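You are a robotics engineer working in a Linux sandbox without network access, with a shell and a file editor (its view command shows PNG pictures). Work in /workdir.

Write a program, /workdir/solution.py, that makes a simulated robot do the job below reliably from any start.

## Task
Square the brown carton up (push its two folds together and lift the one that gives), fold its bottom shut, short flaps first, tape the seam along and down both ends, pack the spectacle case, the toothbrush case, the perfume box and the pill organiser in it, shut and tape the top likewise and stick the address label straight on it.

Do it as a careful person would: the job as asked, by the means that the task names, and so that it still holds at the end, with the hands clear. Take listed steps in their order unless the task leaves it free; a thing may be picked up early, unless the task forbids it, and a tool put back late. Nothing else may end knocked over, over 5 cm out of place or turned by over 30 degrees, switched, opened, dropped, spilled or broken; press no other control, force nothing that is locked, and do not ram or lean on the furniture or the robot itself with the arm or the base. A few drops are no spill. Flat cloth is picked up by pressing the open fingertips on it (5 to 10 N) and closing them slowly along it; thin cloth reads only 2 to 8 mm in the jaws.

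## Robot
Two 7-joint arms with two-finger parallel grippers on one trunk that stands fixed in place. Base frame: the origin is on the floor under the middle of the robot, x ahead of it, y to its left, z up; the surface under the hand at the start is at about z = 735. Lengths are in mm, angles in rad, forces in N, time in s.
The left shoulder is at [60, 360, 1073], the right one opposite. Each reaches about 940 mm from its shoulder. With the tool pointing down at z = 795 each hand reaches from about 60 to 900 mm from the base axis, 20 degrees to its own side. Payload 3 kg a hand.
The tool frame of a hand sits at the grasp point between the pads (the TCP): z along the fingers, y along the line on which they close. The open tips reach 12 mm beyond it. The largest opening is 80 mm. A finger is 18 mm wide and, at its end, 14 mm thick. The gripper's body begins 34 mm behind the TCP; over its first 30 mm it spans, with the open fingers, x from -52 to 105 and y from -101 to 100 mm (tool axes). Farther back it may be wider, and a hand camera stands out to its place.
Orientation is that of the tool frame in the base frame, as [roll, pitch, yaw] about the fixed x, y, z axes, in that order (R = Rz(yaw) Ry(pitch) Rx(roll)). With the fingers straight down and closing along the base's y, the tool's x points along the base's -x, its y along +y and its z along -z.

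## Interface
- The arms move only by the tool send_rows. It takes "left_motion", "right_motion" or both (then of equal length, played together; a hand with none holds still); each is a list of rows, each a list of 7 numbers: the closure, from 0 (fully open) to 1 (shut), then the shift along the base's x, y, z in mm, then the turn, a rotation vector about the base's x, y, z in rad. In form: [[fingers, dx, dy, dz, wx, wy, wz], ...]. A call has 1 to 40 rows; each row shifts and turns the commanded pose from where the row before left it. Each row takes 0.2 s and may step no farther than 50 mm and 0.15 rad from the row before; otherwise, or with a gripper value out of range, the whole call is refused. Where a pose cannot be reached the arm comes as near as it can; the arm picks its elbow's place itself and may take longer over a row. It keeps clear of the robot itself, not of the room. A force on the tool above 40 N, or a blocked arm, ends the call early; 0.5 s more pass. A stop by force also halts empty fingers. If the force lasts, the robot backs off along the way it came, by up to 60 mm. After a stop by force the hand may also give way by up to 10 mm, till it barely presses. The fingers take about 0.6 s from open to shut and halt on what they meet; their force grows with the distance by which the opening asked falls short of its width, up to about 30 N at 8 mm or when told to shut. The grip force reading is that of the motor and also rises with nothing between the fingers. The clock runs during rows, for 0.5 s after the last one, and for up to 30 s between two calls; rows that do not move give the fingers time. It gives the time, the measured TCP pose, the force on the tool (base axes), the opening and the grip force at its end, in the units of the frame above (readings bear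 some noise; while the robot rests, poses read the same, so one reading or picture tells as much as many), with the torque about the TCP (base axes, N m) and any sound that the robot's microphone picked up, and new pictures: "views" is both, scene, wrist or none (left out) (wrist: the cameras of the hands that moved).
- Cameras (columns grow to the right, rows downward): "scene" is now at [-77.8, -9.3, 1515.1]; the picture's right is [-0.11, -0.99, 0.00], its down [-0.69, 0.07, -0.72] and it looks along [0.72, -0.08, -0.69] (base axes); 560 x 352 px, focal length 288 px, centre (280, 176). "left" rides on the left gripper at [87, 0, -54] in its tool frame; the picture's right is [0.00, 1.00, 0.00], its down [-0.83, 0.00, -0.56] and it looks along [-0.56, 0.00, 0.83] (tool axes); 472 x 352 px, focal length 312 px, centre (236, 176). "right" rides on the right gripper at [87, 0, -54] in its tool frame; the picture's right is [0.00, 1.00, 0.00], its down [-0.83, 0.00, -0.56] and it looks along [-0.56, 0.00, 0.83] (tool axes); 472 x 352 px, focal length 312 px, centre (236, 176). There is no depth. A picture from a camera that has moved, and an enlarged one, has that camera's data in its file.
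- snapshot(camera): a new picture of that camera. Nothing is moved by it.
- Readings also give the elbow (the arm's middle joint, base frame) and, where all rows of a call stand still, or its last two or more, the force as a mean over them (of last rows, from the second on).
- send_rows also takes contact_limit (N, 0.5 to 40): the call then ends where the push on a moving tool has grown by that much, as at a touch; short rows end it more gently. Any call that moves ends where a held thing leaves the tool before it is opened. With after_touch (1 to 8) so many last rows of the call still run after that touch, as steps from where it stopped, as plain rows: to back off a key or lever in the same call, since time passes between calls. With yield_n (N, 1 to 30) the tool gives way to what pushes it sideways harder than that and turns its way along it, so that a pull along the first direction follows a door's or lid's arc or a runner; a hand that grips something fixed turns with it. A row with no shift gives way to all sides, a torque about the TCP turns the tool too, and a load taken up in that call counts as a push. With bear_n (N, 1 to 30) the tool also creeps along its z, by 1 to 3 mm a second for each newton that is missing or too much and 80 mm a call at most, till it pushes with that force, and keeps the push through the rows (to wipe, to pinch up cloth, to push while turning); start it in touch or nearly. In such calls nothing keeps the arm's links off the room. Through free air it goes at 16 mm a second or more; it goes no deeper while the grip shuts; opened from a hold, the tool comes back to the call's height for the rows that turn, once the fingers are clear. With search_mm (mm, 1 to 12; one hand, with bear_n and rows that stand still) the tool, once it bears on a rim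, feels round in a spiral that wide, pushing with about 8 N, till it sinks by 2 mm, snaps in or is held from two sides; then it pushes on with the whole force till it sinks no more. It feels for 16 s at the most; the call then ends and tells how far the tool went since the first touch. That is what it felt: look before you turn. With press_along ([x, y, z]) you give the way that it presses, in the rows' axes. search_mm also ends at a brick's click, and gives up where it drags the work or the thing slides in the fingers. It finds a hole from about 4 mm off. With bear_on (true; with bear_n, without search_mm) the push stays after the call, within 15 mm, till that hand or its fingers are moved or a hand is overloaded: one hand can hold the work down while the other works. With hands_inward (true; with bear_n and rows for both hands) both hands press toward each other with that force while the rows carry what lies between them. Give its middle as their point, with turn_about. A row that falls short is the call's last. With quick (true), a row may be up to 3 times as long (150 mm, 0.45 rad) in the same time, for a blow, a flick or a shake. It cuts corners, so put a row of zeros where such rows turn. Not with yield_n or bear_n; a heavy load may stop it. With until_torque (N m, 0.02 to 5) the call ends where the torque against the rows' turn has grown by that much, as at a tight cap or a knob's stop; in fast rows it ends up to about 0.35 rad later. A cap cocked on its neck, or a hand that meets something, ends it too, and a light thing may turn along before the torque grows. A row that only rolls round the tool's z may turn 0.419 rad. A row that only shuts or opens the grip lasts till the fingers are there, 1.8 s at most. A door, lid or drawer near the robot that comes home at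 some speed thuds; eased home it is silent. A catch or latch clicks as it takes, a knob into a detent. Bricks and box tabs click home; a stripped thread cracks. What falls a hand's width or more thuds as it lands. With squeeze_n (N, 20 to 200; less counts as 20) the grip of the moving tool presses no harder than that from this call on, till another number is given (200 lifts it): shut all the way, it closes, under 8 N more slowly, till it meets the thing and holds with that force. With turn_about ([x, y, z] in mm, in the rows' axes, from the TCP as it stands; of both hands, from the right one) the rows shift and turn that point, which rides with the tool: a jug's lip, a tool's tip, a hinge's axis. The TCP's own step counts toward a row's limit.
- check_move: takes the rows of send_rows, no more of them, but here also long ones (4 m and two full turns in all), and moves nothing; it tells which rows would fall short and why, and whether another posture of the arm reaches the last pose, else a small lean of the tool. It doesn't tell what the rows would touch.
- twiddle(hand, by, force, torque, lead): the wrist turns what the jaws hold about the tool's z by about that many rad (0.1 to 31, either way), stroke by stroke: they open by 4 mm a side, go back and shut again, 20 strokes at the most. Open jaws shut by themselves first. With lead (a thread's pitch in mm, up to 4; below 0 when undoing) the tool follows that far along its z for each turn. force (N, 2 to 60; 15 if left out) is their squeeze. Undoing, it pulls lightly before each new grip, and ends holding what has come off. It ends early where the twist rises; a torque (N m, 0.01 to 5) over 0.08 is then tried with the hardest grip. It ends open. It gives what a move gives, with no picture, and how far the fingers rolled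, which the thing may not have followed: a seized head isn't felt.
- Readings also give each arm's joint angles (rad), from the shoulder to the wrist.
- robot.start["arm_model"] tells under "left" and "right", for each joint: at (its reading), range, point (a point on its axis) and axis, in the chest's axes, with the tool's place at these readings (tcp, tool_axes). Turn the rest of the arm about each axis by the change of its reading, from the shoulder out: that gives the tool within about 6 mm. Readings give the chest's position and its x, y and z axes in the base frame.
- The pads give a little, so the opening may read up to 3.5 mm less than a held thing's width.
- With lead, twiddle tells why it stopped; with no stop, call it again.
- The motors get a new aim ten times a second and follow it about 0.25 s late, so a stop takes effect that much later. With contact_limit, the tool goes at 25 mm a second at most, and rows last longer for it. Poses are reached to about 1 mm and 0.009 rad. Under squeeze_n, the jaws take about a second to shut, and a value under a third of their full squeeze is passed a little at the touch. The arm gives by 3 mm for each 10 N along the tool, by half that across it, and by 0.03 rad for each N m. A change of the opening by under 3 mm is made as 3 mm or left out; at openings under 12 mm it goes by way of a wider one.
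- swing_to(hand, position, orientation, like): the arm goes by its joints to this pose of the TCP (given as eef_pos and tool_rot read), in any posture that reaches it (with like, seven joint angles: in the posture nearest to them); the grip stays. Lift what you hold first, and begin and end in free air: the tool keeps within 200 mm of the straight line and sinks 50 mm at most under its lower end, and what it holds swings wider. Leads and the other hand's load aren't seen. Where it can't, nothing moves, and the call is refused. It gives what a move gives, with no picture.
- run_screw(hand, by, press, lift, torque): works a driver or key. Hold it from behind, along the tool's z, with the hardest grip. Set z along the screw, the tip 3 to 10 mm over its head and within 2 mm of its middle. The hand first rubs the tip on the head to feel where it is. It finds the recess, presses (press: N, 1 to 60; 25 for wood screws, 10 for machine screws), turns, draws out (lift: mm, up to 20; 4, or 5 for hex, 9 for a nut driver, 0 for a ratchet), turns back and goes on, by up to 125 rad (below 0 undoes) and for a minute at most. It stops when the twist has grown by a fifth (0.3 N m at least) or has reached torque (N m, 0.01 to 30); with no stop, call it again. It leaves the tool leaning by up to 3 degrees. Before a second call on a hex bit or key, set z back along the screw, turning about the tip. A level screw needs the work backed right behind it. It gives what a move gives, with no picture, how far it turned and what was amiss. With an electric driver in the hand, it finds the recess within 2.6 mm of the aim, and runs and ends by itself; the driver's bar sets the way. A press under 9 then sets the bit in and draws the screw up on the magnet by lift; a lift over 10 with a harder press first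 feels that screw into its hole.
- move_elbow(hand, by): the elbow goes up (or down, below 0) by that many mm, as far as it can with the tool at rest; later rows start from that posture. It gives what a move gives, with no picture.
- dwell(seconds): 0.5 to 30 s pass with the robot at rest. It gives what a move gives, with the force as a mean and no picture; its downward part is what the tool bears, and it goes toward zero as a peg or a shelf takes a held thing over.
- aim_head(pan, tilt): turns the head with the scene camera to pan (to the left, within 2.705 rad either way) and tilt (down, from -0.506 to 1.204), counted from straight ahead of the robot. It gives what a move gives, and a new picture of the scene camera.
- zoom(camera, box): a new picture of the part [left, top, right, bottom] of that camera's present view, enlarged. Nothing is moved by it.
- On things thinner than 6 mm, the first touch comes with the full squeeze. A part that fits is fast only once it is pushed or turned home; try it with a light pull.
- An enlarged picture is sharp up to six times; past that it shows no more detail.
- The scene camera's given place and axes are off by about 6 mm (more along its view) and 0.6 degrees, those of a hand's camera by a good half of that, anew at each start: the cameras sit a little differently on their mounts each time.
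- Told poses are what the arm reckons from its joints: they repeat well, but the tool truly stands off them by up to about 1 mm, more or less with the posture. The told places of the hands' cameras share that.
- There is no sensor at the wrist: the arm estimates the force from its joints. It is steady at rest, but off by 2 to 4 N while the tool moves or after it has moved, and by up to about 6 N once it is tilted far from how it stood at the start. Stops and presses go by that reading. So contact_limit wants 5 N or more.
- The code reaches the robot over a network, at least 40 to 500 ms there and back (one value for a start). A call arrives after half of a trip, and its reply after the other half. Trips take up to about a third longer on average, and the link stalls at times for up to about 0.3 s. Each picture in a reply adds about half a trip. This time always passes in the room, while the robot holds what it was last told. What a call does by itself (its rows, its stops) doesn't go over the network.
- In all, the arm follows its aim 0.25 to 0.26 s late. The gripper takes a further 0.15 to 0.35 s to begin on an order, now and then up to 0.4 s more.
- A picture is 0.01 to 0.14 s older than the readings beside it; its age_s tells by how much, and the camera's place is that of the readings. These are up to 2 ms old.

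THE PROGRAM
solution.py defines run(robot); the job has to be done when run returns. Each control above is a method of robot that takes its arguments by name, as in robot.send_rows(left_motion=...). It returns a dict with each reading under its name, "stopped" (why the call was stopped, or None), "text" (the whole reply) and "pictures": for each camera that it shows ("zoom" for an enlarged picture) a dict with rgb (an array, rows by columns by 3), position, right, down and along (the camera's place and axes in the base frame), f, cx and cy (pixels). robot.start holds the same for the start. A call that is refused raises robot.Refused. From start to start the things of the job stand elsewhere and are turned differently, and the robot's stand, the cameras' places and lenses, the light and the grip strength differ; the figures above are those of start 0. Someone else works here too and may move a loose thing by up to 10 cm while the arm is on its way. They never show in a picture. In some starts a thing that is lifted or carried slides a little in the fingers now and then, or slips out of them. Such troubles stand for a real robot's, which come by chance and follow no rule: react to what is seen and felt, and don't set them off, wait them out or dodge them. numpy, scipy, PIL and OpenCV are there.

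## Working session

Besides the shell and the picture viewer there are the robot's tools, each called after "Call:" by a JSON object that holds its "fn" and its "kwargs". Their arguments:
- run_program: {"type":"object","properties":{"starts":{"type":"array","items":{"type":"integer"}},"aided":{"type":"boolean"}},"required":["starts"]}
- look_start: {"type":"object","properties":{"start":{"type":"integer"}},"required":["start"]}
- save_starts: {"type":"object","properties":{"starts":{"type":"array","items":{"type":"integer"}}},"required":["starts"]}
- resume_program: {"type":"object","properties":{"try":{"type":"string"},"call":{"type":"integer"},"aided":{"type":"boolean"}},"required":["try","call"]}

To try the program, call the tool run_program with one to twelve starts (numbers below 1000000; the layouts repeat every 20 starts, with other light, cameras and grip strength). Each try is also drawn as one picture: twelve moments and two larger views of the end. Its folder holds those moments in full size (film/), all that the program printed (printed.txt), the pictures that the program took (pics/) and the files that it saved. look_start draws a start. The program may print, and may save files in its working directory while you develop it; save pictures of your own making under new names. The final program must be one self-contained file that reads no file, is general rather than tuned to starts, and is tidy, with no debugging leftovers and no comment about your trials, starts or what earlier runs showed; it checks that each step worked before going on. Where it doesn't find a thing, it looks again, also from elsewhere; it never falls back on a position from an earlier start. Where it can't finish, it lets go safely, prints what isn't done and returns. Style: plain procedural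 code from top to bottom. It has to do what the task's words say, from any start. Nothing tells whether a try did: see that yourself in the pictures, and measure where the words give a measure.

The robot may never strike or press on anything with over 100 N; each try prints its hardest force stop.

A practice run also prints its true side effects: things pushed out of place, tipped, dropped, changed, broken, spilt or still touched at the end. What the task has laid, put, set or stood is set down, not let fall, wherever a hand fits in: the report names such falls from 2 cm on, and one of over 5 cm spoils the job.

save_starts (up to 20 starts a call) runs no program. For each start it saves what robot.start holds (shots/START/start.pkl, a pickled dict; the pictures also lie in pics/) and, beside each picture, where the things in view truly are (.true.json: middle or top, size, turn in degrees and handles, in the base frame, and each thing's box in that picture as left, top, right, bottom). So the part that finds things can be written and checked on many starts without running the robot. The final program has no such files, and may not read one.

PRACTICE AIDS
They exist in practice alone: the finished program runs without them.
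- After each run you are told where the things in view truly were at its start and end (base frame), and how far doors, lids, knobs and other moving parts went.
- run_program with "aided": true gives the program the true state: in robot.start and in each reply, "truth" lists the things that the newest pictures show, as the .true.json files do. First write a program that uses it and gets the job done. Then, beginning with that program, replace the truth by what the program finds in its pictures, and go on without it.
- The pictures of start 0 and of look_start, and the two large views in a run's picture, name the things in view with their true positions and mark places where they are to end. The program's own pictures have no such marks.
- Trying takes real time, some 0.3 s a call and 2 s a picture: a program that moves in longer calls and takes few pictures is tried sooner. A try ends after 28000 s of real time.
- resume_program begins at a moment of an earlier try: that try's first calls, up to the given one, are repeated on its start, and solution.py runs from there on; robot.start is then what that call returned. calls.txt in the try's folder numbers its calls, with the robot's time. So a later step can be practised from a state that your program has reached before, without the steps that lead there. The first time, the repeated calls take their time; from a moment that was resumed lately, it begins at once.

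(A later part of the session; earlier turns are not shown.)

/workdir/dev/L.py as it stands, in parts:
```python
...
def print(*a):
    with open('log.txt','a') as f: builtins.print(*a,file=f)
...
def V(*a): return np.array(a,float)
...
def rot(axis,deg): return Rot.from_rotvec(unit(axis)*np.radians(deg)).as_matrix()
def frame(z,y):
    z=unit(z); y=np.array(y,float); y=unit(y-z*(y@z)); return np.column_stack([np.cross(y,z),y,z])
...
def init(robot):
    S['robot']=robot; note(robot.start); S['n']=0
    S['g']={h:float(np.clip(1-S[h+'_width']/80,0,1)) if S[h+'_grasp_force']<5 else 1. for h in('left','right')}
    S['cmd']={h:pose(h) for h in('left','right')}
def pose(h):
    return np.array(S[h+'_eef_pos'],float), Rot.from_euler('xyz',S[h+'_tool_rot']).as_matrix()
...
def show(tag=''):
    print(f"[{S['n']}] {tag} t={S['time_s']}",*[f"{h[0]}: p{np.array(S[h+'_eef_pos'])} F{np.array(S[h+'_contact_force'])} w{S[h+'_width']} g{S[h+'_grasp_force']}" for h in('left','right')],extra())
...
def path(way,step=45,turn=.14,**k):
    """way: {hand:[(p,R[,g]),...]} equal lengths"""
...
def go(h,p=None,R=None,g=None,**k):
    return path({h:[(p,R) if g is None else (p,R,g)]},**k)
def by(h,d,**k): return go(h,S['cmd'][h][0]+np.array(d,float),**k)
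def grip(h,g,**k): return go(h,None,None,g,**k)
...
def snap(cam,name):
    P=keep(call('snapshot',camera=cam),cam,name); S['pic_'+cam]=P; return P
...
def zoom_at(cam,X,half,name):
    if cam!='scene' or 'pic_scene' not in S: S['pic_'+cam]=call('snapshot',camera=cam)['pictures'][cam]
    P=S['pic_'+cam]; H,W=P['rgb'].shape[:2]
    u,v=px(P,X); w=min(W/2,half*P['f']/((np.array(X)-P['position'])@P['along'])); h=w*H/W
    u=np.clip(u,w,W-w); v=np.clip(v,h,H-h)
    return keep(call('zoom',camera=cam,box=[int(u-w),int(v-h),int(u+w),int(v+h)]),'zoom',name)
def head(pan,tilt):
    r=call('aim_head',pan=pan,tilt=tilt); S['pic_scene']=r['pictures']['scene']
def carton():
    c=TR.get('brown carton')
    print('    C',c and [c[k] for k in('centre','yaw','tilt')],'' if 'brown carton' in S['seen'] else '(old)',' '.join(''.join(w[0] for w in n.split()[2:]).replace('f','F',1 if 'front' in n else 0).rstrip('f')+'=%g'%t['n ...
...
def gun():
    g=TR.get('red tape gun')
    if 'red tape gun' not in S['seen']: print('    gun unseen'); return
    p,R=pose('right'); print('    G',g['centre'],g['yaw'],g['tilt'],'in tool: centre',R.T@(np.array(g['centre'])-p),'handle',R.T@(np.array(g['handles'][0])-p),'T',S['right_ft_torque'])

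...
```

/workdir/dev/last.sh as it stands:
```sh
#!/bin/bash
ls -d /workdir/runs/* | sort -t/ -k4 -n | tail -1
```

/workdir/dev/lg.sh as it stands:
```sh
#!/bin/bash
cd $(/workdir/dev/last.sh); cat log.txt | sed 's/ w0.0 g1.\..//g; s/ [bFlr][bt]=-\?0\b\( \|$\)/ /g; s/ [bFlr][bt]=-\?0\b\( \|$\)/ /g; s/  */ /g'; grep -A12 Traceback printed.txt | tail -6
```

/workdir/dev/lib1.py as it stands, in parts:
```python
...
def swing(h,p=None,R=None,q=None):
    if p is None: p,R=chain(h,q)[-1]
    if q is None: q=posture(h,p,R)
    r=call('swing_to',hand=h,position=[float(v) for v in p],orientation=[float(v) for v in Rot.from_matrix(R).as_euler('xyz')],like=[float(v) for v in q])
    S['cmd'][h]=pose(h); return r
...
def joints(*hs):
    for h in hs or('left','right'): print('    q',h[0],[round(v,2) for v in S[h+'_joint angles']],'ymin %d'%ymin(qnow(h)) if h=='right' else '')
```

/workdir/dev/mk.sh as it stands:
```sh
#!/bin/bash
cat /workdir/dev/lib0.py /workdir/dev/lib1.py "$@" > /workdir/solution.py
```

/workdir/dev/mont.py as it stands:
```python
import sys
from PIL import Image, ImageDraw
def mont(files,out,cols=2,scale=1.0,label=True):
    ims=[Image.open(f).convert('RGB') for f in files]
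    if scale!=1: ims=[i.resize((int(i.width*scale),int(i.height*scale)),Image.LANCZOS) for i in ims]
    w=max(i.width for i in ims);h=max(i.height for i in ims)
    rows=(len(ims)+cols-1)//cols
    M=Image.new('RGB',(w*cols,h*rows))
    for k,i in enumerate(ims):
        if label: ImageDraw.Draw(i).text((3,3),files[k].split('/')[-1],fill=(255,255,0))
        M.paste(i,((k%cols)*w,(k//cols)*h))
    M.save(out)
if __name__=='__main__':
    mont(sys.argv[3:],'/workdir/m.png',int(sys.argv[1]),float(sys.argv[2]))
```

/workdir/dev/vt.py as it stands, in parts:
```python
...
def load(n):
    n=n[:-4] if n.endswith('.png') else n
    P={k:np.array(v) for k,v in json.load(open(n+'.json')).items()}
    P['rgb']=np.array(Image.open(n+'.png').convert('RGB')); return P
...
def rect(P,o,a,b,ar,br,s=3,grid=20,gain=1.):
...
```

```bash
cd /workdir; dev/lg.sh | sed 's/brown carton //g' | cut -c1-400; d=$(dev/last.sh); python3 dev/mont.py 2 1 $d/{s0,a,x,e}.png
```

```text
[1] rest t=2.0 l: p[ 633. 224.8 1018.2] F[-0.1 -1.3 0.1] w79.9 g0.1 r: p[ 432.9 -360.1 1330.2] F[1.2 0.8 0.5] w79.9 g0.1 
 q r [0.0, -0.5, 0.0, 1.9, -0.0, 1.74, -0.0] ymin -492
[2] rest t=4.0 l: p[ 433.3 360.3 1329.8] F[-0.7 -0.1 -0.4] w79.9 g0.1 r: p[ 433.4 -359.7 1329.8] F[0.6 1.3 1.1] w79.9 g0.1 
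 q l [0.01, -0.5, -0.01, 1.9, 0.0, 1.73, -0.0] 
['brown carton', 'spectacle case', 'inside', 'toothbrush case', 'perfume box', 'pill organiser', 'address label']
['brown carton', 'spectacle case', 'inside', 'toothbrush case', 'perfume box', 'pill organiser', 'address label']
['brown carton', 'spectacle case', 'inside', 'toothbrush case', 'perfume box', 'pill organiser', 'address label']
['brown carton', 'spectacle case', 'inside', 'toothbrush case', 'perfume box', 'pill organiser', 'address label']
['brown carton', 'spectacle case', 'inside', 'toothbrush case', 'perfume box', 'pill organiser', 'address label', 'right wall', 'right bottom flap', 'back wall', 'back bottom flap', 'right top flap', 'red tape gun', 'back top flap']
{'name': 'red tape gun', 'centre': [831.0, -539.0, 764.0], 'size': [307.0, 125.0, 58.0], 'yaw': -87.0, 'tilt': 0, 'foot_top_z': [735.0, 793.0], 'handles': [[809.0, -446.0, 764.0]]}
[10] over t=15.1 l: p[ 433.6 359.8 1329.6] F[-0.8 -3. 0.2] w79.9 g0.0 r: p[ 811.2 -492.3 884. ] F[0.7 0.8 1.7] w47.9 g0.0 
 q r [0.13, 0.96, -0.48, 1.16, 0.43, 1.12, 1.16] ymin -471
[11] at t=17.2 l: p[ 433.4 360.1 1329.6] F[-0.4 -1.1 1.3] w79.9 g0.0 r: p[ 811.8 -491.4 760.7] F[ 1.2 0.9 -1.2] w47.9 g0.1 
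 G [831.0, -539.0, 764.0] -87.0 0 in tool: centre [-48.5 16.7 -3.4] handle [45.5 -0.4 -3.2] T [-0.28, -0.02, 0.02]
 q r [0.08, 1.17, -0.41, 1.09, 0.47, 0.96, 1.15] ymin -480
[12] palm t=19.4 l: p[ 433.5 360.1 1329.6] F[-0.1 -1.3 1.3] w79.9 g0.1 r: p[ 811.4 -491.3 748.2] F[-0.6 2.1 2.1] w48.2 g0.2 
 G [831.0, -539.0, 764.0] -87.0 0 in tool: centre [-48.6 17.1 -15.9] handle [ 45.4 -0. -15.7] T [-0.24, 0.04, -0.02]
 q r [0.07, 1.2, -0.4, 1.08, 0.47, 0.95, 1.15] ymin -481
[13] shut t=21.0 l: p[ 433.5 360.1 1329.6] F[-0.3 -1.1 1.4] w79.9 g0.0 r: p[ 811.8 -491.1 748.2] F[-0.4 1.2 2.5] w22.1 g32.0 
 G [831.0, -539.0, 764.0] -87.0 0 in tool: centre [-48.8 16.7 -15.8] handle [ 45.2 -0.4 -15.8] T [-0.07, -0.08, -0.01]
[14] lift t=22.7 l: p[ 433.5 360. 1329.6] F[-0.3 -1.1 1.3] w79.9 g0.0 r: p[ 810.7 -491.3 757.2] F[-0.9 1.4 -6.2] w22.1 g31.5 
 G [830.0, -539.0, 773.0] -87.0 0 in tool: centre [-48.5 16.8 -16.2] handle [ 45.5 -0.3 -15.4] T [0.09, 0.03, -0.09]
[15] lift t=24.8 l: p[ 433.6 360. 1329.5] F[ 1.5 -1.9 2.7] w79.9 g0.0 r: p[ 811. -491. 816.6] F[ 0.9 -0.9 -4.9] w22.1 g31.7 
 G [830.0, -539.0, 833.0] -87.0 0 in tool: centre [-48.9 16.5 -16.5] handle [ 45.2 -0.6 -16.2] T [0.28, 0.08, 0.0]
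[17] t=28.6 l: p[ 434. 359.9 1329.5] F[-0.5 0. 1.2] w79.9 g0.1 r: p[ 720.5 -328.7 1078.8] F[-0.5 0.9 -4.2] w22.1 g31.9 
 G [740.0, -376.0, 1095.0] -87.0 0 in tool: centre [-48.2 17. -16.4] handle [ 44.8 -0.1 -16. ] T [0.06, 0.01, 0.06]
 q r [0.5, 0.39, -0.54, 1.58, 0.21, 1.23, 1.44] ymin -425
 q r [0.46, 0.32, -0.48, 1.69, 0.45, 1.12, 1.42] ymin -455
 q r [0.43, 0.27, -0.41, 1.78, 0.72, 1.03, 1.35] ymin -442
 q r [0.4, 0.24, -0.34, 1.88, 1.04, 0.95, 1.23] ymin -444
 q r [0.38, 0.23, -0.27, 1.96, 1.42, 0.92, 1.04] ymin -442
 q r [0.36, 0.24, -0.2, 2.01, 1.8, 0.96, 0.85] ymin -438
 q r [0.41, 0.29, -0.21, 2.06, 2.16, 1.1, 0.67] ymin -425
[24] t=35.4 l: p[ 433.5 359.9 1329.6] F[-2.9 -1.7 -0.3] w79.9 g0.1 r: p[ 699.6 -98.4 1078.6] F[-4.8 -0.7 -7.6] w22.1 g32.3 taken
 G [706.0, -121.0, 1029.0] 18.0 90 in tool: centre [-49.6 16.6 -16.5] handle [ 44.5 0. -16.8] T [0.22, -0.42, -0.41]
    p,Rl=cam_pose(X+V(0,0,50),-z,np.cross(-z,[0,0,1]),260); swing('left',p,Rl); show(); joints('left'); snap('left','e')
                                                            ~~~~~^^^^^^^^^^^^^
  File "solution.py", line 144, in swing
    r=call('swing_to',hand=h,position=[float(v) for v in p],orientation=[float(v) for v in Rot.from_matrix(R).as_euler('xyz')],like=[float(v) for v in q])
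                                                                                                                                                       ^
TypeError: 'NoneType' object is not iterableTraceback (most recent call last):
  File "/workdir/dev/mont.py", line 14, in <module>
    mont(sys.argv[3:],'/workdir/m.png',int(sys.argv[1]),float(sys.argv[2]))
    ~~~~^^^^^^^^^^^^^^^^^^^^^^^^^^^^^^^^^^^^^^^^^^^^^^^^^^^^^^^^^^^^^^^^^^^
  File "/workdir/dev/mont.py", line 4, in mont
    ims=[Image.open(f).convert('RGB') for f in files]
         ~~~~~~~~~~^^^
    fp = builtins.open(filename, "rb")
FileNotFoundError: [Errno 2] No such file or directory: '/workdir/runs/016_start14/e.png'
```

```bash
cd /workdir; cat > dev/e11.py <<'E'
def run(robot):
    init(robot)
    z=rot([0,0,1],-30)@V(0,1,0); R2=frame(z,np.cross(z,[0,0,1])); t=-R2[:,1]
    RO=V(-193.5,-23,-16)
    def at(X,phi,**k):
        R=rot(z,phi)@R2
        return go('right',X-R@RO,R,**k)
    def ro(): p,R=pose('right'); return p+R@RO
    head(-.1,.7)
    zoom_at('scene',ro()+V(0,0,60),130,'a')
    grip('left',1); swing('left',V(640,40,900),frame([0,0,-1],[1,0,0])); go('left',V(640,40,775)); by('left',[0,0,-25],contact_limit=12,step=3); show('press')
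    X=V(770,-240,747+14)
    at(X+V(0,0,30),0); joints('right'); show('above')
    at(X+V(0,0,-15),0,contact_limit=5,step=2); show('touch'); print(ro()); gun()
    zoom_at('scene',ro(),90,'b')
    X=ro()+V(0,0,-1)
    for d in(20,40,80,120):
        at(X+t*d,0,step=10); show('drag')
    zoom_at('scene',ro()-t*50,130,'c')
    at(X+t*120+V(0,0,30),0,step=10); show('up');zoom_at('scene',ro()-t*50,130,'d')
    at(X+t*140+V(0,0,60),0,step=10); show('up');zoom_at('scene',ro()-t*50,130,'e'); snap('scene','x'); gun()
E
dev/mk.sh dev/e11.py; sed -i 's/| sed/| cut -c1-600 | sed/' dev/lg.sh
```

```text
(no output)
```

Call:
{"fn": "resume_program", "kwargs": {"try": "016_start14", "call": 24, "aided": true}}

```text
start 14: the program ran to its end; ended at 62 s after 19 calls; force stops 0; side effects: lp carton left bottom is still touched; lp gun is still touched; picture: runs/017_start14/film.png
truly, at the start (base frame, mm): brown carton middle [713.0, -28.0, 737.0], turned -93.0 degrees; spectacle case middle [615.0, 276.0, 752.0], turned 95.0 degrees; brown carton inside top [668.0, -26.0, 823.0], turned -93.0 degrees; toothbrush case middle [673.0, -465.0, 748.0], turned -82.0 degrees; perfume box middle [703.0, 228.0, 753.0], turned -72.0 degrees; pill organiser middle [591.0, -396.0, 746.0], turned 77.0 degrees; address label middle [814.0, 200.0, 810.0], turned -93.0 degrees; brown carton back bottom flap middle [611.0, -193.0, 747.0], turned to 0.0 degrees (shut 90.0, open 0.0); brown carton back wall middle [705.0, -197.0, 747.0], turned to 178.0 degrees (shut 90.0, open 0.0); label feeder middle [840.0, 199.0, 772.0], turned -93.0 degrees; brown carton left bottom flap middle [625.0, 12.0, 744.0], turned to 0.0 degrees (shut 90.0, open 0.0); brown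 carton front bottom flap middle [619.0, -23.0, 737.0], turned to 0.0 degrees (shut 90.0, open 0.0); brown carton left wall middle [714.0, 7.0, 744.0], turned to 2.0 degrees (shut 90.0, open 0.0); brown carton back top flap middle [798.0, -202.0, 747.0], turned to 0.0 degrees (shut 90.0, open 0.0); brown carton left top flap middle [804.0, 3.0, 744.0], turned to 0.0 degrees (shut 90.0, open 0.0); brown carton front top flap middle [806.0, -32.0, 737.0], turned to 0.0 degrees (shut 90.0, open 0.0)
truly, at the end (base frame, mm): brown carton middle [713.0, -28.0, 737.0], turned -93.0 degrees; spectacle case middle [615.0, 276.0, 752.0], turned 95.0 degrees; toothbrush case middle [673.0, -465.0, 748.0], turned -82.0 degrees; perfume box middle [703.0, 228.0, 753.0], turned -72.0 degrees; pill organiser middle [591.0, -396.0, 746.0], turned 77.0 degrees; address label middle [814.0, 200.0, 810.0], turned -93.0 degrees; brown carton left bottom flap middle [625.0, 11.0, 743.0], turned to 0.3 degrees (shut 90.0, open 0.0); brown carton front bottom flap middle [620.0, -23.0, 737.0], turned to 0.0 degrees (shut 90.0, open 0.0); red tape gun middle [683.0, -190.0, 960.0], turned 55.0 degrees; brown carton left wall middle [715.0, 7.0, 744.0], turned to 2.0 degrees (shut 90.0, open 0.0); brown carton left top flap middle [805.0, 2.0, 744.0], turned to 0.0 degrees (shut 90.0, open 0.0); brown carton front top flap middle [807.0, -33.0, 737.0], turned to 0.0 degrees (shut 90.0, open 0.0); brown carton back bottom flap middle [611.0, -193.0, 747.0], turned to 0.0 degrees (shut 90.0, open 0.0); brown carton back wall middle [705.0, -198.0, 747.0], turned to 178.0 degrees (shut 90.0, open 0.0); label feeder middle [840.0, 199.0, 772.0], turned -93.0 degrees; brown carton back top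 flap middle [799.0, -202.0, 747.0], turned to 0.0 degrees (shut 90.0, open 0.0)
truly, parts that move: brown carton back bottom flap turns from 90 (shut) to 0 (open) degrees: 0 at the start, 0 to 0 on the way, 0 at the end; brown carton back wall turns from 90 (shut) to 0 (open) degrees: 178 at the start, 178 to 178 on the way, 178 at the end; brown carton left bottom flap turns from 90 (shut) to 0 (open) degrees: 0 at the start, 0 to 0.3 on the way, 0.3 at the end; brown carton front bottom flap turns from 90 (shut) to 0 (open) degrees: 0 at the start, 0 to 0 on the way, 0 at the end; brown carton left wall turns from 90 (shut) to 0 (open) degrees: 2 at the start, 2 to 2 on the way, 2 at the end; brown carton back top flap turns from 90 (shut) to 0 (open) degrees: 0 at the start, 0 to 0 on the way, 0 at the end; brown carton left top flap turns from 90 (shut) to 0 (open) degrees: 0 at the start, 0 to 0 on the way, 0 at the end; brown carton front top flap turns from 90 (shut) to 0 (open) degrees: 0 at the start, 0 to 0 on the way, 0 at the end
```

```bash
cd /workdir; dev/lg.sh ; d=$(dev/last.sh); python3 dev/mont.py 3 1 $d/{a,b,c,d,e,x}.png
```

```text
[6] press t=45.9 l: p[640.9 39.6 756.6] F[-2.8 -0.8 0.7] w0.0 g24.8 r: p[ 699.8 -98. 1079.4] F[-3.9 0.9 -7.1] w22.1 g31.4 stopped in row 9 (left hand): TOUCH
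 q r [0.18, 0.68, -0.28, 1.72, 2.04, 1.36, 0.74] ymin -452
[7] above t=47.7 l: p[640.3 40.4 756.6] F[-1.3 -2.4 1.7] w0.0 g25.1 r: p[ 797.3 -237.1 985.6] F[-4.2 -1.8 -6.7] w22.1 g31.8 
[8] touch t=52.3 l: p[640.2 40.5 756.7] F[-0.6 -2.8 0. ] w0.0 g25.1 r: p[ 798.4 -237.3 951.4] F[-4.7 -1.4 -5.5] w22.1 g31.6 stopped in row 20 (right hand): TOUCH
[ 770.5 -239.7 757.9]
 G [805.0, -260.0, 902.0] 92.0 90 in tool: centre [-49.4 17. -16.4] handle [ 43.6 -0.4 -16.1] T [0.14, -0.24, -0.25]
[10] drag t=53.9 l: p[640.3 40.5 757. ] F[-0.6 -2.5 0.4] w0.0 g25.3 r: p[ 780.5 -227. 951.2] F[-3.4 -2.9 -4.2] w22.1 g32.5 
[11] drag t=55.0 l: p[640.3 40.5 757. ] F[ 0. -2.2 0.3] w0.0 g25.1 r: p[ 762.9 -216.8 951.2] F[-2.6 -1.4 -2.4] w22.1 g31.8 
[12] drag t=56.5 l: p[640.2 40.5 756.9] F[ 0.1 -2.4 -0.1] w0.0 g25.3 r: p[ 728. -196.6 951.2] F[-2.1 -4.5 -0.8] w22.1 g31.8 
[13] drag t=57.9 l: p[640.2 40.5 756.8] F[-0.3 -2.9 -0.2] w0.0 g25.2 r: p[ 693.5 -176.8 951.3] F[-3.8 -1.5 -2.9] w22.1 g32.0 
[15] up t=59.5 l: p[640.3 40.5 756.7] F[ 0. -1.8 -0.8] w0.0 g25.5 r: p[ 693. -176.7 979.7] F[-5.4 -1.6 -7.4] w22.1 g31.7 
[17] up t=61.4 l: p[640.3 40.5 756.7] F[-0.2 -1.6 -0.6] w0.0 g24.7 r: p[ 675.9 -167.6 1010. ] F[-4.9 -0.7 -5.2] w22.1 g32.2 
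 G [683.0, -190.0, 961.0] 55.0 90 in tool: centre [-49. 17.3 -15.9] handle [ 44. 0.4 -16.4] T [0.01, -0.2, -0.38]
```

View /workdir/m.png

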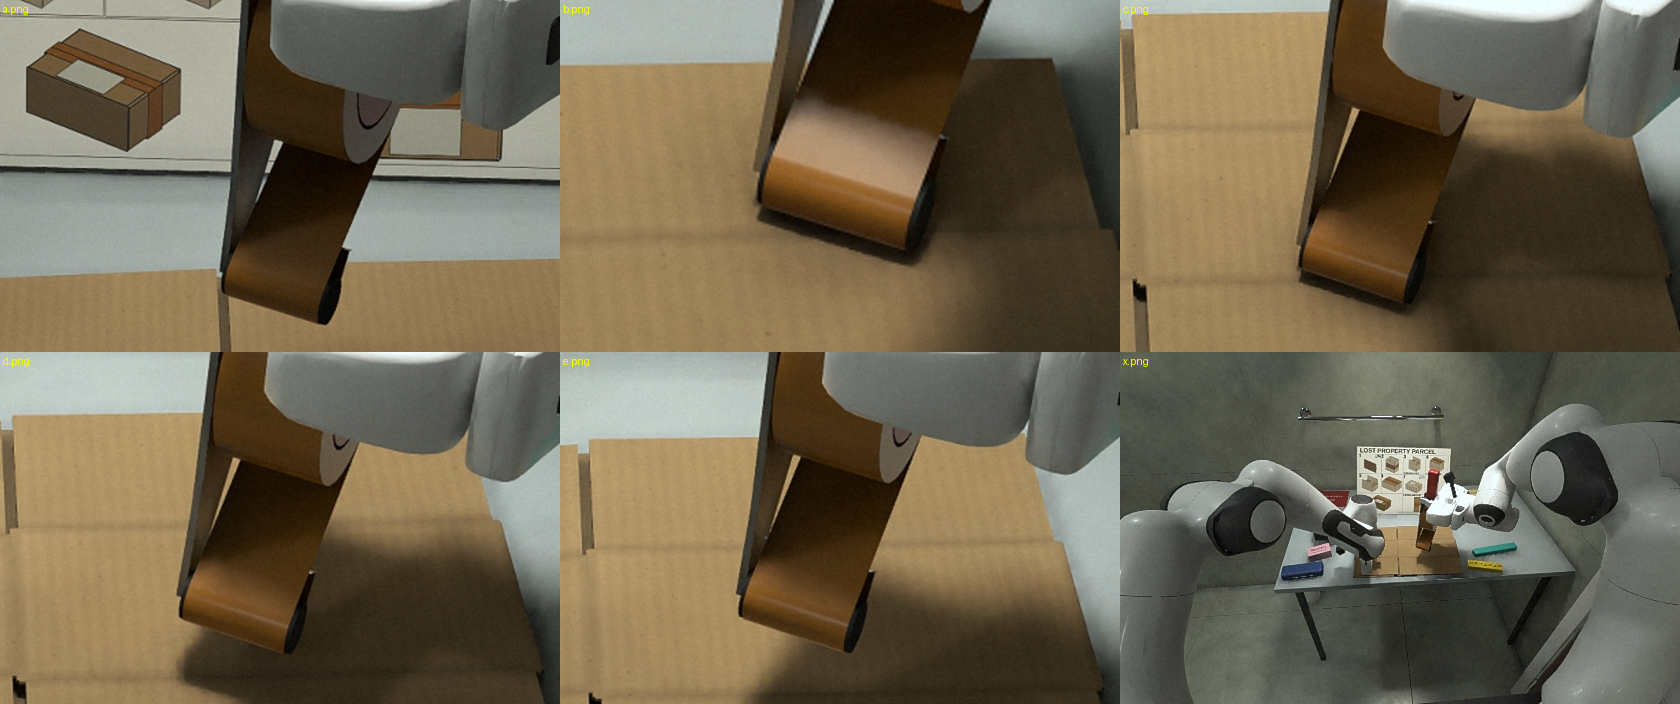

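```bash
cd /workdir; cat > dev/e11.py <<'E'
def run(robot):
    init(robot)
    z=rot([0,0,1],-30)@V(0,1,0); R2=frame(z,np.cross(z,[0,0,1])); t=-R2[:,1]
    RO=V(-190,-26,-16)
    def at(X,phi,**k):
        R=rot(z,phi)@R2
        return go('right',X-R@RO,R,**k)
    def ro(): p,R=pose('right'); return p+R@RO
    head(-.1,.7)
    X=V(770,-240,747+14)
    for k,(phi,dz) in enumerate(((0,5),(-25,5),(20,5))):
        at(X+V(0,0,30),phi); joints('right'); show('above %d'%phi); print(pose('right')[0]-ro())
        at(X+V(0,0,-15),phi,contact_limit=5,step=2); show('touch'); print(ro())
        Y=ro()+V(0,0,-dz); at(Y,phi); show('press')
        for d in(20,60,120):
            at(Y+t*d,phi,step=10); show('drag')
        gun()
        zoom_at('scene',ro()-t*50,130,'a%d'%k)
        at(Y+t*130+V(0,0,60),phi,step=10); show('up');zoom_at('scene',ro()-t*50,150,'b%d'%k)
E
dev/mk.sh dev/e11.py; cat > dev/lg.sh <<'E'
#!/bin/bash
cd $(/workdir/dev/last.sh); cat log.txt | cut -c1-600 | sed 's/ w0.0 g[12].\..//g; s/ [bFlr][bt]=-\?0\b\( \|$\)/ /g; s/ [bFlr][bt]=-\?0\b\( \|$\)/ /g; s/  */ /g' | if [ "$1" = r ]; then sed 's/ l: p.* r: / /'; elif [ "$1" = l ]; then sed 's/ r: p\[[^]]*\] F\[[^]]*\]\( w[0-9.]* g[0-9.]*\)\?//'; else cat; fi; grep -A12 Traceback printed.txt | tail -6
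E
cat runs/017_start14/calls.txt | tail -20 | cut -c1-100
```

```text
24 35.5 s snapshot
25 37.0 s aim_head
26 37.2 s zoom
27 39.1 s send_rows
28 41.6 s swing_to
29 43.0 s send_rows
30 45.9 s send_rows
31 47.7 s send_rows
32 52.3 s send_rows
33 52.4 s zoom
34 53.9 s send_rows
35 55.0 s send_rows
36 56.5 s send_rows
37 57.9 s send_rows
38 58.1 s zoom
39 59.5 s send_rows
40 59.7 s zoom
41 61.4 s send_rows
42 61.6 s zoom
43 62.0 s snapshot
```

Call:
{"fn": "resume_program", "kwargs": {"try": "017_start14", "call": 30, "aided": true}}

```text
start 14: the program ran to its end; ended at 89 s after 28 calls; force stops 0; side effects: lp carton left bottom is still touched; lp gun is still touched; picture: runs/018_start14/film.png
truly, at the start (base frame, mm): brown carton middle [713.0, -28.0, 737.0], turned -93.0 degrees; spectacle case middle [615.0, 276.0, 752.0], turned 95.0 degrees; brown carton inside top [668.0, -26.0, 823.0], turned -93.0 degrees; toothbrush case middle [673.0, -465.0, 748.0], turned -82.0 degrees; perfume box middle [703.0, 228.0, 753.0], turned -72.0 degrees; pill organiser middle [591.0, -396.0, 746.0], turned 77.0 degrees; address label middle [814.0, 200.0, 810.0], turned -93.0 degrees; brown carton back bottom flap middle [611.0, -193.0, 747.0], turned to 0.0 degrees (shut 90.0, open 0.0); brown carton back wall middle [705.0, -197.0, 747.0], turned to 178.0 degrees (shut 90.0, open 0.0); label feeder middle [840.0, 199.0, 772.0], turned -93.0 degrees; brown carton left bottom flap middle [625.0, 12.0, 744.0], turned to 0.0 degrees (shut 90.0, open 0.0); brown carton front bottom flap middle [619.0, -23.0, 737.0], turned to 0.0 degrees (shut 90.0, open 0.0); brown carton left wall middle [714.0, 7.0, 744.0], turned to 2.0 degrees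 (shut 90.0, open 0.0); brown carton back top flap middle [798.0, -202.0, 747.0], turned to 0.0 degrees (shut 90.0, open 0.0); brown carton left top flap middle [804.0, 3.0, 744.0], turned to 0.0 degrees (shut 90.0, open 0.0); brown carton front top flap middle [806.0, -32.0, 737.0], turned to 0.0 degrees (shut 90.0, open 0.0)
truly, at the end (base frame, mm): brown carton middle [715.0, -30.0, 737.0], turned -93.0 degrees; spectacle case middle [615.0, 276.0, 752.0], turned 95.0 degrees; brown carton inside top [670.0, -27.0, 823.0], turned -93.0 degrees; toothbrush case middle [673.0, -465.0, 748.0], turned -82.0 degrees; perfume box middle [703.0, 228.0, 753.0], turned -72.0 degrees; pill organiser middle [591.0, -396.0, 746.0], turned 77.0 degrees; address label middle [814.0, 200.0, 810.0], turned -93.0 degrees; brown carton left bottom flap middle [627.0, 10.0, 743.0], turned to 0.3 degrees (shut 90.0, open 0.0); brown carton front bottom flap middle [621.0, -24.0, 737.0], turned to 0.0 degrees (shut 90.0, open 0.0); red tape gun middle [731.0, -220.0, 931.0], turned 150.0 degrees; brown carton left wall middle [717.0, 5.0, 744.0], turned to 2.0 degrees (shut 90.0, open 0.0); brown carton left top flap middle [806.0, 1.0, 744.0], turned to 0.0 degrees (shut 90.0, open 0.0); brown carton front top flap middle [808.0, -35.0, 737.0], turned to 0.0 degrees (shut 90.0, open 0.0); brown carton back bottom flap middle [611.0, -194.0, 747.0], turned to 0.1 degrees (shut 90.0, open 0.0); brown carton back wall middle [705.0, -199.0, 747.0], turned to 178.0 degrees (shut 90.0, open 0.0); brown carton back top flap middle [799.0, -204.0, 746.0], turned to 0.4 degrees (shut 90.0, open 0.0)
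truly, parts that move: brown carton back bottom flap turns from 90 (shut) to 0 (open) degrees: 0 at the start, 0 to 0.1 on the way, 0.1 at the end; brown carton back wall turns from 90 (shut) to 0 (open) degrees: 178 at the start, 178 to 178 on the way, 178 at the end; brown carton left bottom flap turns from 90 (shut) to 0 (open) degrees: 0 at the start, 0 to 0.4 on the way, 0.3 at the end; brown carton front bottom flap turns from 90 (shut) to 0 (open) degrees: 0 at the start, 0 to 0 on the way, 0 at the end; brown carton left wall turns from 90 (shut) to 0 (open) degrees: 2 at the start, 2 to 2 on the way, 2 at the end; brown carton back top flap turns from 90 (shut) to 0 (open) degrees: 0 at the start, 0 to 0.4 on the way, 0.4 at the end; brown carton left top flap turns from 90 (shut) to 0 (open) degrees: 0 at the start, 0 to 0 on the way, 0 at the end; brown carton front top flap turns from 90 (shut) to 0 (open) degrees: 0 at the start, 0 to 0 on the way, 0 at the end
```

```bash
cd /workdir; dev/lg.sh r; d=$(dev/last.sh); python3 dev/mont.py 3 .8 $d/{a0,a1,a2,b0,b1,b2}.png
```

```text
 q r [0.17, 0.7, -0.28, 1.71, 2.04, 1.37, 0.75] ymin -454
[2] above 0 t=48.8 p[ 800.9 -239.7 980.8] F[-4.6 0.5 -6.9] w22.1 g32.2 
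[ 30. 0.8 190.1]
[3] touch t=53.0 p[ 800.4 -239.1 951.6] F[-5.7 -1.2 -7.2] w22.1 g32.1 stopped in row 18 (right hand): TOUCH
[ 769.9 -240. 761.6]
[4] press t=53.8 p[ 801. -239.4 950.6] F[-5.8 -2.5 0.1] w22.1 g31.8 
[5] drag t=54.9 p[ 784.2 -229.3 950.8] F[-2.7 -2.4 2.2] w22.1 g31.4 
[6] drag t=56.4 p[ 749.7 -209.4 951.2] F[-2.2 -3.6 2.8] w22.1 g31.5 
[7] drag t=58.2 p[ 697.7 -179.3 951.3] F[-3.6 -1.4 3.6] w22.1 g31.6 
 G [704.0, -202.0, 902.0] 91.0 90 in tool: centre [-49.3 16.9 -16.4] handle [ 43.7 -0.6 -16.2] T [0.3, -0.1, -0.29]
[9] up t=60.6 p[ 687.6 -174.5 1006.5] F[-3.1 -1.6 -7.3] w22.1 g31.4 
 q r [0.27, 0.54, -0.28, 1.99, 2.1, 1.37, 0.18] ymin -456
[11] above -25 t=62.5 p[ 728.6 -197.6 973.5] F[-4.5 -0.7 -6.8] w22.1 g31.9 
[-41.6 40.9 183.4]
[12] touch t=66.2 p[ 729.3 -197.9 947.4] F[-2. -1. -3.9] w22.1 g32.5 stopped in row 15 (right hand): TOUCH
[ 771.5 -240.2 764.5]
[13] press t=67.1 p[ 730. -197.6 946.3] F[-3. -1.2 2.7] w22.1 g32.0 
[14] drag t=68.1 p[ 713.5 -187.7 946.2] F[-1.7 -2.8 1.7] w22.1 g31.8 
[15] drag t=69.6 p[ 678.3 -167.6 946.6] F[-3.3 -2.2 1.3] w22.1 g32.5 
[16] drag t=71.5 p[ 626.8 -137.5 946.6] F[-1.4 -2.7 -0.5] w22.1 g31.5 
 G [650.0, -170.0, 910.0] -30.0 90 in tool: centre [-48.8 16.8 -16.5] handle [ 44.2 -0.8 -16.8] T [0.05, -0.84, -0.05]
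[18] up t=73.9 p[ 616.9 -133.4 1003. ] F[-3.7 -1.9 -8.2] w22.1 g32.2 
 q r [0.09, 0.89, -0.26, 1.43, 2.01, 1.36, 1.19] ymin -470
[20] above 20 t=76.5 p[ 854.2 -271. 959.7] F[-4.5 -0.8 -7.9] w22.1 g32.0 
[ 85.3 -30.1 169.9]
[21] touch t=81.0 p[ 855.1 -270.9 927.6] F[-3.9 -0.4 -5.8] w22.1 g31.5 stopped in row 19 (right hand): TOUCH
[ 768.3 -240.2 758.6]
[22] press t=81.8 p[ 853.7 -270.7 926.4] F[-3.1 -1. 0.2] w22.1 g32.2 
[23] drag t=82.9 p[ 836.2 -261. 926.1] F[-2.4 -1.8 1.7] w22.1 g31.8 
[24] drag t=84.3 p[ 801.2 -240.6 925.3] F[-2.6 -2. 1.1] w22.1 g32.6 
[25] drag t=86.2 p[ 748.6 -210.5 925.4] F[-3.7 -3.7 -0.2] w22.1 g31.3 
 G [738.0, -223.0, 873.0] 150.0 90 in tool: centre [-50. 16. -16.1] handle [ 43.6 0.4 -16.8] T [0.39, -0.04, -0.24]
[27] up t=88.6 p[ 740.3 -206.5 983.3] F[-4.9 -1.6 -8.2] w22.1 g32.1 
```

View /workdir/m.png

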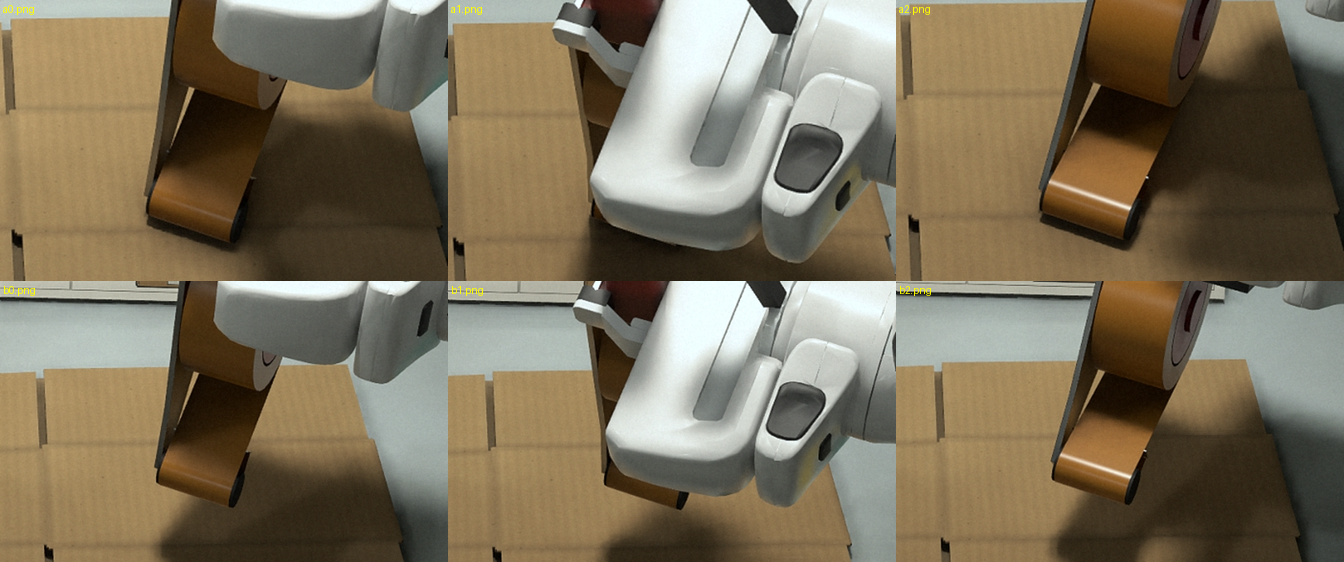

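```bash
cd /workdir; python3 - <<'E'
import sys; sys.path.insert(0,'dev')
from vt import *
t=np.radians(-80); a=np.array([np.cos(t),np.sin(t),0]); b=np.array([-a[1],a[0],0])
P=load('runs/014_start16/n1'); print(P['position'], (P['position']-[813,-307,0])@a,(P['position']-[813,-307,0])@b)
A=rect(P,(813,-307,790),a,b,(-70,270),(-70,100),s=3.5,grid=20,gain=2.2)
B=rect(load('runs/014_start16/n2'),(813,-307,790),a,b,(170,270),(-60,20),s=7,grid=10,gain=2.5)
M=Image.new('RGB',(1190,1160)); M.paste(A,(0,0)); M.paste(B,(0,600)); M.save('m.png')
E
```

```text
[ 730.8 -409.6  999.4] 86.76739525483087 -98.7675003262306
```

View /workdir/m.png

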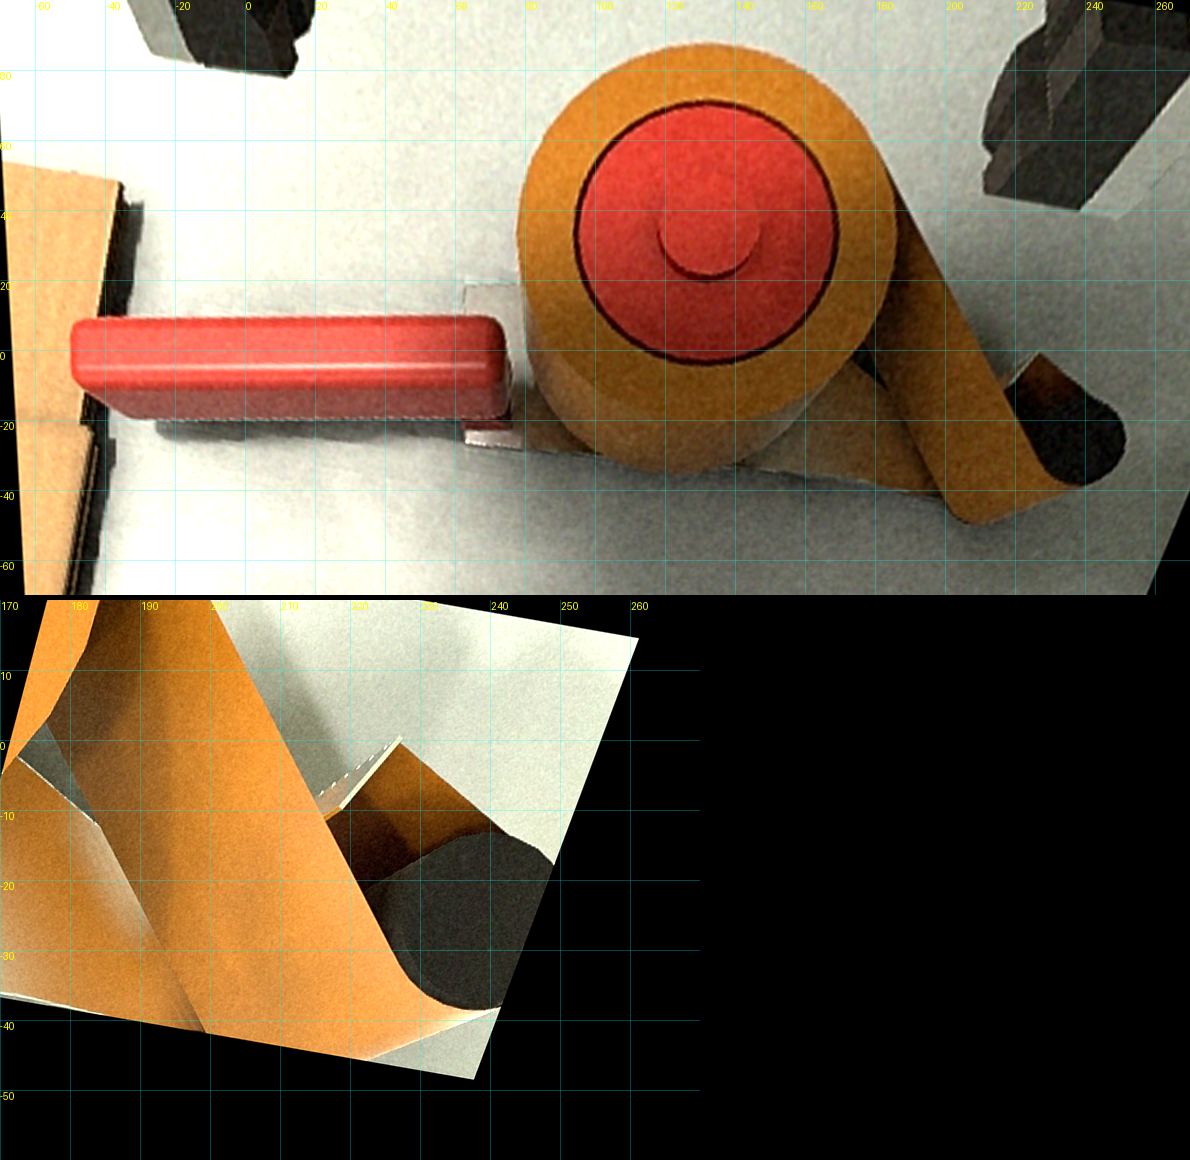

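```bash
cd /workdir; cat > dev/e11.py <<'E'
def run(robot):
    init(robot)
    z=rot([0,0,1],-3)@V(0,1,0); R2=frame(z,np.cross(z,[0,0,1])); t=-R2[:,1]
    RO=V(-192,-33,-16)
    def at(X,phi,**k):
        R=rot(z,phi)@R2
        return go('right',X-R@RO,R,**k)
    def ro(): p,R=pose('right'); return p+R@RO
    head(0,.7)
    by('left',[0,0,20]); R=rot([1,0,0],-30)@frame([0,0,-1],[1,0,0]);go('left',V(715,72,780),R); by('left',[0,0,-35],contact_limit=12,step=3); show('press')
    X=V(714,7,747+13)-t*45
    for k,(phi,dz) in enumerate(((-10,5),(30,5))):
        at(X+V(0,0,30),phi); joints('right'); show('above %d'%phi); print(pose('right')[0]-ro())
        at(X+V(0,0,-15),phi,contact_limit=5,step=2); show('touch'); print(ro())
        Y=ro()+V(0,0,-dz); at(Y,phi); show('press')
        for d in(20,60,150):
            at(Y+t*d,phi,step=10); show('drag')
        gun()
        zoom_at('scene',ro()-t*50,130,'a%d'%k)
        at(Y+t*150+V(0,0,60),phi,step=10); show('up');zoom_at('scene',ro()-t*50,150,'b%d'%k)
    at(Y+V(0,-120,100),0); show();zoom_at('scene',X,150,'c')
E
dev/mk.sh dev/e11.py
```

```text
(no output)
```

Call:
{"fn": "resume_program", "kwargs": {"try": "017_start14", "call": 30, "aided": true}}

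```text
start 14: the program ran to its end; ended at 83 s after 24 calls; force stops 0; side effects: lp gun is still touched; picture: runs/019_start14/film.png
truly, at the start (base frame, mm): brown carton middle [713.0, -28.0, 737.0], turned -93.0 degrees; spectacle case middle [615.0, 276.0, 752.0], turned 95.0 degrees; brown carton inside top [668.0, -26.0, 823.0], turned -93.0 degrees; toothbrush case middle [673.0, -465.0, 748.0], turned -82.0 degrees; perfume box middle [703.0, 228.0, 753.0], turned -72.0 degrees; pill organiser middle [591.0, -396.0, 746.0], turned 77.0 degrees; address label middle [814.0, 200.0, 810.0], turned -93.0 degrees; brown carton back bottom flap middle [611.0, -193.0, 747.0], turned to 0.0 degrees (shut 90.0, open 0.0); brown carton back wall middle [705.0, -197.0, 747.0], turned to 178.0 degrees (shut 90.0, open 0.0); label feeder middle [840.0, 199.0, 772.0], turned -93.0 degrees; brown carton left bottom flap middle [625.0, 12.0, 744.0], turned to 0.0 degrees (shut 90.0, open 0.0); brown carton front bottom flap middle [619.0, -23.0, 737.0], turned to 0.0 degrees (shut 90.0, open 0.0); brown carton left wall middle [714.0, 7.0, 744.0], turned to 2.0 degrees (shut 90.0, open 0.0); brown carton back top flap middle [798.0, -202.0, 747.0], turned to 0.0 degrees (shut 90.0, open 0.0); brown carton left top flap middle [804.0, 3.0, 744.0], turned to 0.0 degrees (shut 90.0, open 0.0); brown carton front top flap middle [806.0, -32.0, 737.0], turned to 0.0 degrees (shut 90.0, open 0.0)
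truly, at the end (base frame, mm): brown carton middle [713.0, -28.0, 737.0], turned -93.0 degrees; spectacle case middle [615.0, 276.0, 752.0], turned 95.0 degrees; brown carton inside top [669.0, -26.0, 824.0], turned -93.0 degrees; toothbrush case middle [673.0, -465.0, 748.0], turned -82.0 degrees; perfume box middle [703.0, 230.0, 753.0], turned -72.0 degrees; pill organiser middle [591.0, -396.0, 746.0], turned 77.0 degrees; brown carton left wall middle [715.0, 7.0, 744.0], turned to 2.0 degrees (shut 90.0, open 0.0); red tape gun middle [745.0, -117.0, 1035.0], turned 0.0 degrees; brown carton left bottom flap middle [625.0, 11.0, 743.0], turned to 0.3 degrees (shut 90.0, open 0.0); brown carton left top flap middle [805.0, 3.0, 744.0], turned to 0.0 degrees (shut 90.0, open 0.0); brown carton front bottom flap middle [620.0, -24.0, 737.0], turned to -0.0 degrees (shut 90.0, open 0.0); brown carton front top flap middle [807.0, -33.0, 737.0], turned to 0.0 degrees (shut 90.0, open 0.0); label feeder middle [840.0, 199.0, 772.0], turned -93.0 degrees; brown carton back wall middle [705.0, -198.0, 747.0], turned to 178.0 degrees (shut 90.0, open 0.0); brown carton back bottom flap middle [611.0, -193.0, 747.0], turned to 0.0 degrees (shut 90.0, open 0.0); brown carton back top flap middle [799.0, -202.0, 747.0], turned to 0.0 degrees (shut 90.0, open 0.0)
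truly, parts that move: brown carton back bottom flap turns from 90 (shut) to 0 (open) degrees: 0 at the start, 0 to 0 on the way, 0 at the end; brown carton back wall turns from 90 (shut) to 0 (open) degrees: 178 at the start, 178 to 178 on the way, 178 at the end; brown carton left bottom flap turns from 90 (shut) to 0 (open) degrees: 0 at the start, 0 to 0.4 on the way, 0.3 at the end; brown carton front bottom flap turns from 90 (shut) to 0 (open) degrees: 0 at the start, 0 to 0 on the way, -0 at the end; brown carton left wall turns from 90 (shut) to 0 (open) degrees: 2 at the start, 2 to 2 on the way, 2 at the end; brown carton back top flap turns from 90 (shut) to 0 (open) degrees: 0 at the start, 0 to 0 on the way, 0 at the end; brown carton left top flap turns from 90 (shut) to 0 (open) degrees: 0 at the start, 0 to 0 on the way, 0 at the end; brown carton front top flap turns from 90 (shut) to 0 (open) degrees: 0 at the start, 0 to 0 on the way, 0 at the end
```

```bash
cd /workdir; dev/lg.sh r; d=$(dev/last.sh); python3 dev/mont.py 3 .8 $d/{a0,a1,c,b0,b1}.png
```

```text
[4] press t=51.7 p[ 700.2 -98. 1079.2] F[-3.5 0.4 -6.9] w22.1 g31.9 stopped in row 7 (left hand): TOUCH
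 q r [0.39, 0.87, -0.16, 1.39, 1.88, 1.38, 0.71] ymin -375
[5] above -10 t=53.2 p[758.6 20.1 984.7] F[-3.8 -1.3 -9.9] w22.1 g32.1 
[ 0.8 16. 194.8]
[6] touch t=57.6 p[759. 20.9 951.8] F[-3. -1.2 -7.2] w22.1 g32.3 stopped in row 19 (right hand): TOUCH
[758.8 4.9 757. ]
[7] press t=58.5 p[758.6 21.5 951.9] F[-3.6 -0.7 0.5] w22.1 g31.9 
[8] drag t=59.5 p[739.1 23.2 951.7] F[-2.7 -0.7 0.1] w22.1 g31.5 
[9] drag t=61.0 p[699.1 24.6 951.6] F[-1.5 -1.6 0.2] w22.1 g31.8 
[10] drag t=63.4 p[609.6 28.7 951.2] F[-0.5 -0.1 1.3] w22.1 g32.0 
 G [634.0, 11.0, 906.0] -3.0 90 in tool: centre [-49.2 16.3 -16.4] handle [ 44.6 -0.5 -16.3] T [0.01, -0.37, -0.14]
[12] up t=65.7 p[ 608.4 28.2 1006.5] F[-2.3 -0.9 -9.7] w22.1 g32.3 
 q r [0.29, 1.5, -0.2, 0.4, 1.87, 1.33, 1.67] ymin -398
[14] above 30 t=68.5 p[844.5 15.4 948.5] F[-4.1 -2.7 -9.6] w22.1 g31.6 right hand out of reach, approached as far as the arm can: row 7 (row 7: the arm is stretched; short by 40.0 mm and 0.105 rad)
[108.8 9.7 162.1]
[15] touch t=72.0 p[842.3 15.2 925.8] F[ -3.9 -0.2 -10.2] w22.1 g32.0 right hand out of reach, approached as far as the arm can: row 13 (row 13: joint 5 at its end (1 is at the shoulder); short by 3.0 mm and 0.0 rad)
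[731.9 6. 764.7]
[16] press t=73.2 p[815.4 16.3 940.6] F[-3.6 -0.7 -8.9] w22.1 g32.0 
[17] drag t=74.2 p[795.3 16.7 940.6] F[-3.4 0. -9.4] w22.1 g32.1 
[18] drag t=75.7 p[754.7 18.8 941. ] F[-2.8 0.2 -8.7] w22.1 g32.3 
[19] drag t=78.1 p[665.7 23.3 940.7] F[-2.8 -0.8 -9.7] w22.1 g32.5 
 G [660.0, 8.0, 888.0] 176.0 90 in tool: centre [-50. 17.2 -15.8] handle [ 43.9 -0.8 -16.1] T [0.33, -0.36, -0.37]
[21] up t=80.3 p[ 665.1 23.4 1000.8] F[ -4.6 -1.5 -12. ] w22.1 g31.9 
[23] t=82.2 p[ 724. -99.5 1083.7] F[-2.9 0.1 -8.6] w22.1 g31.7 
```

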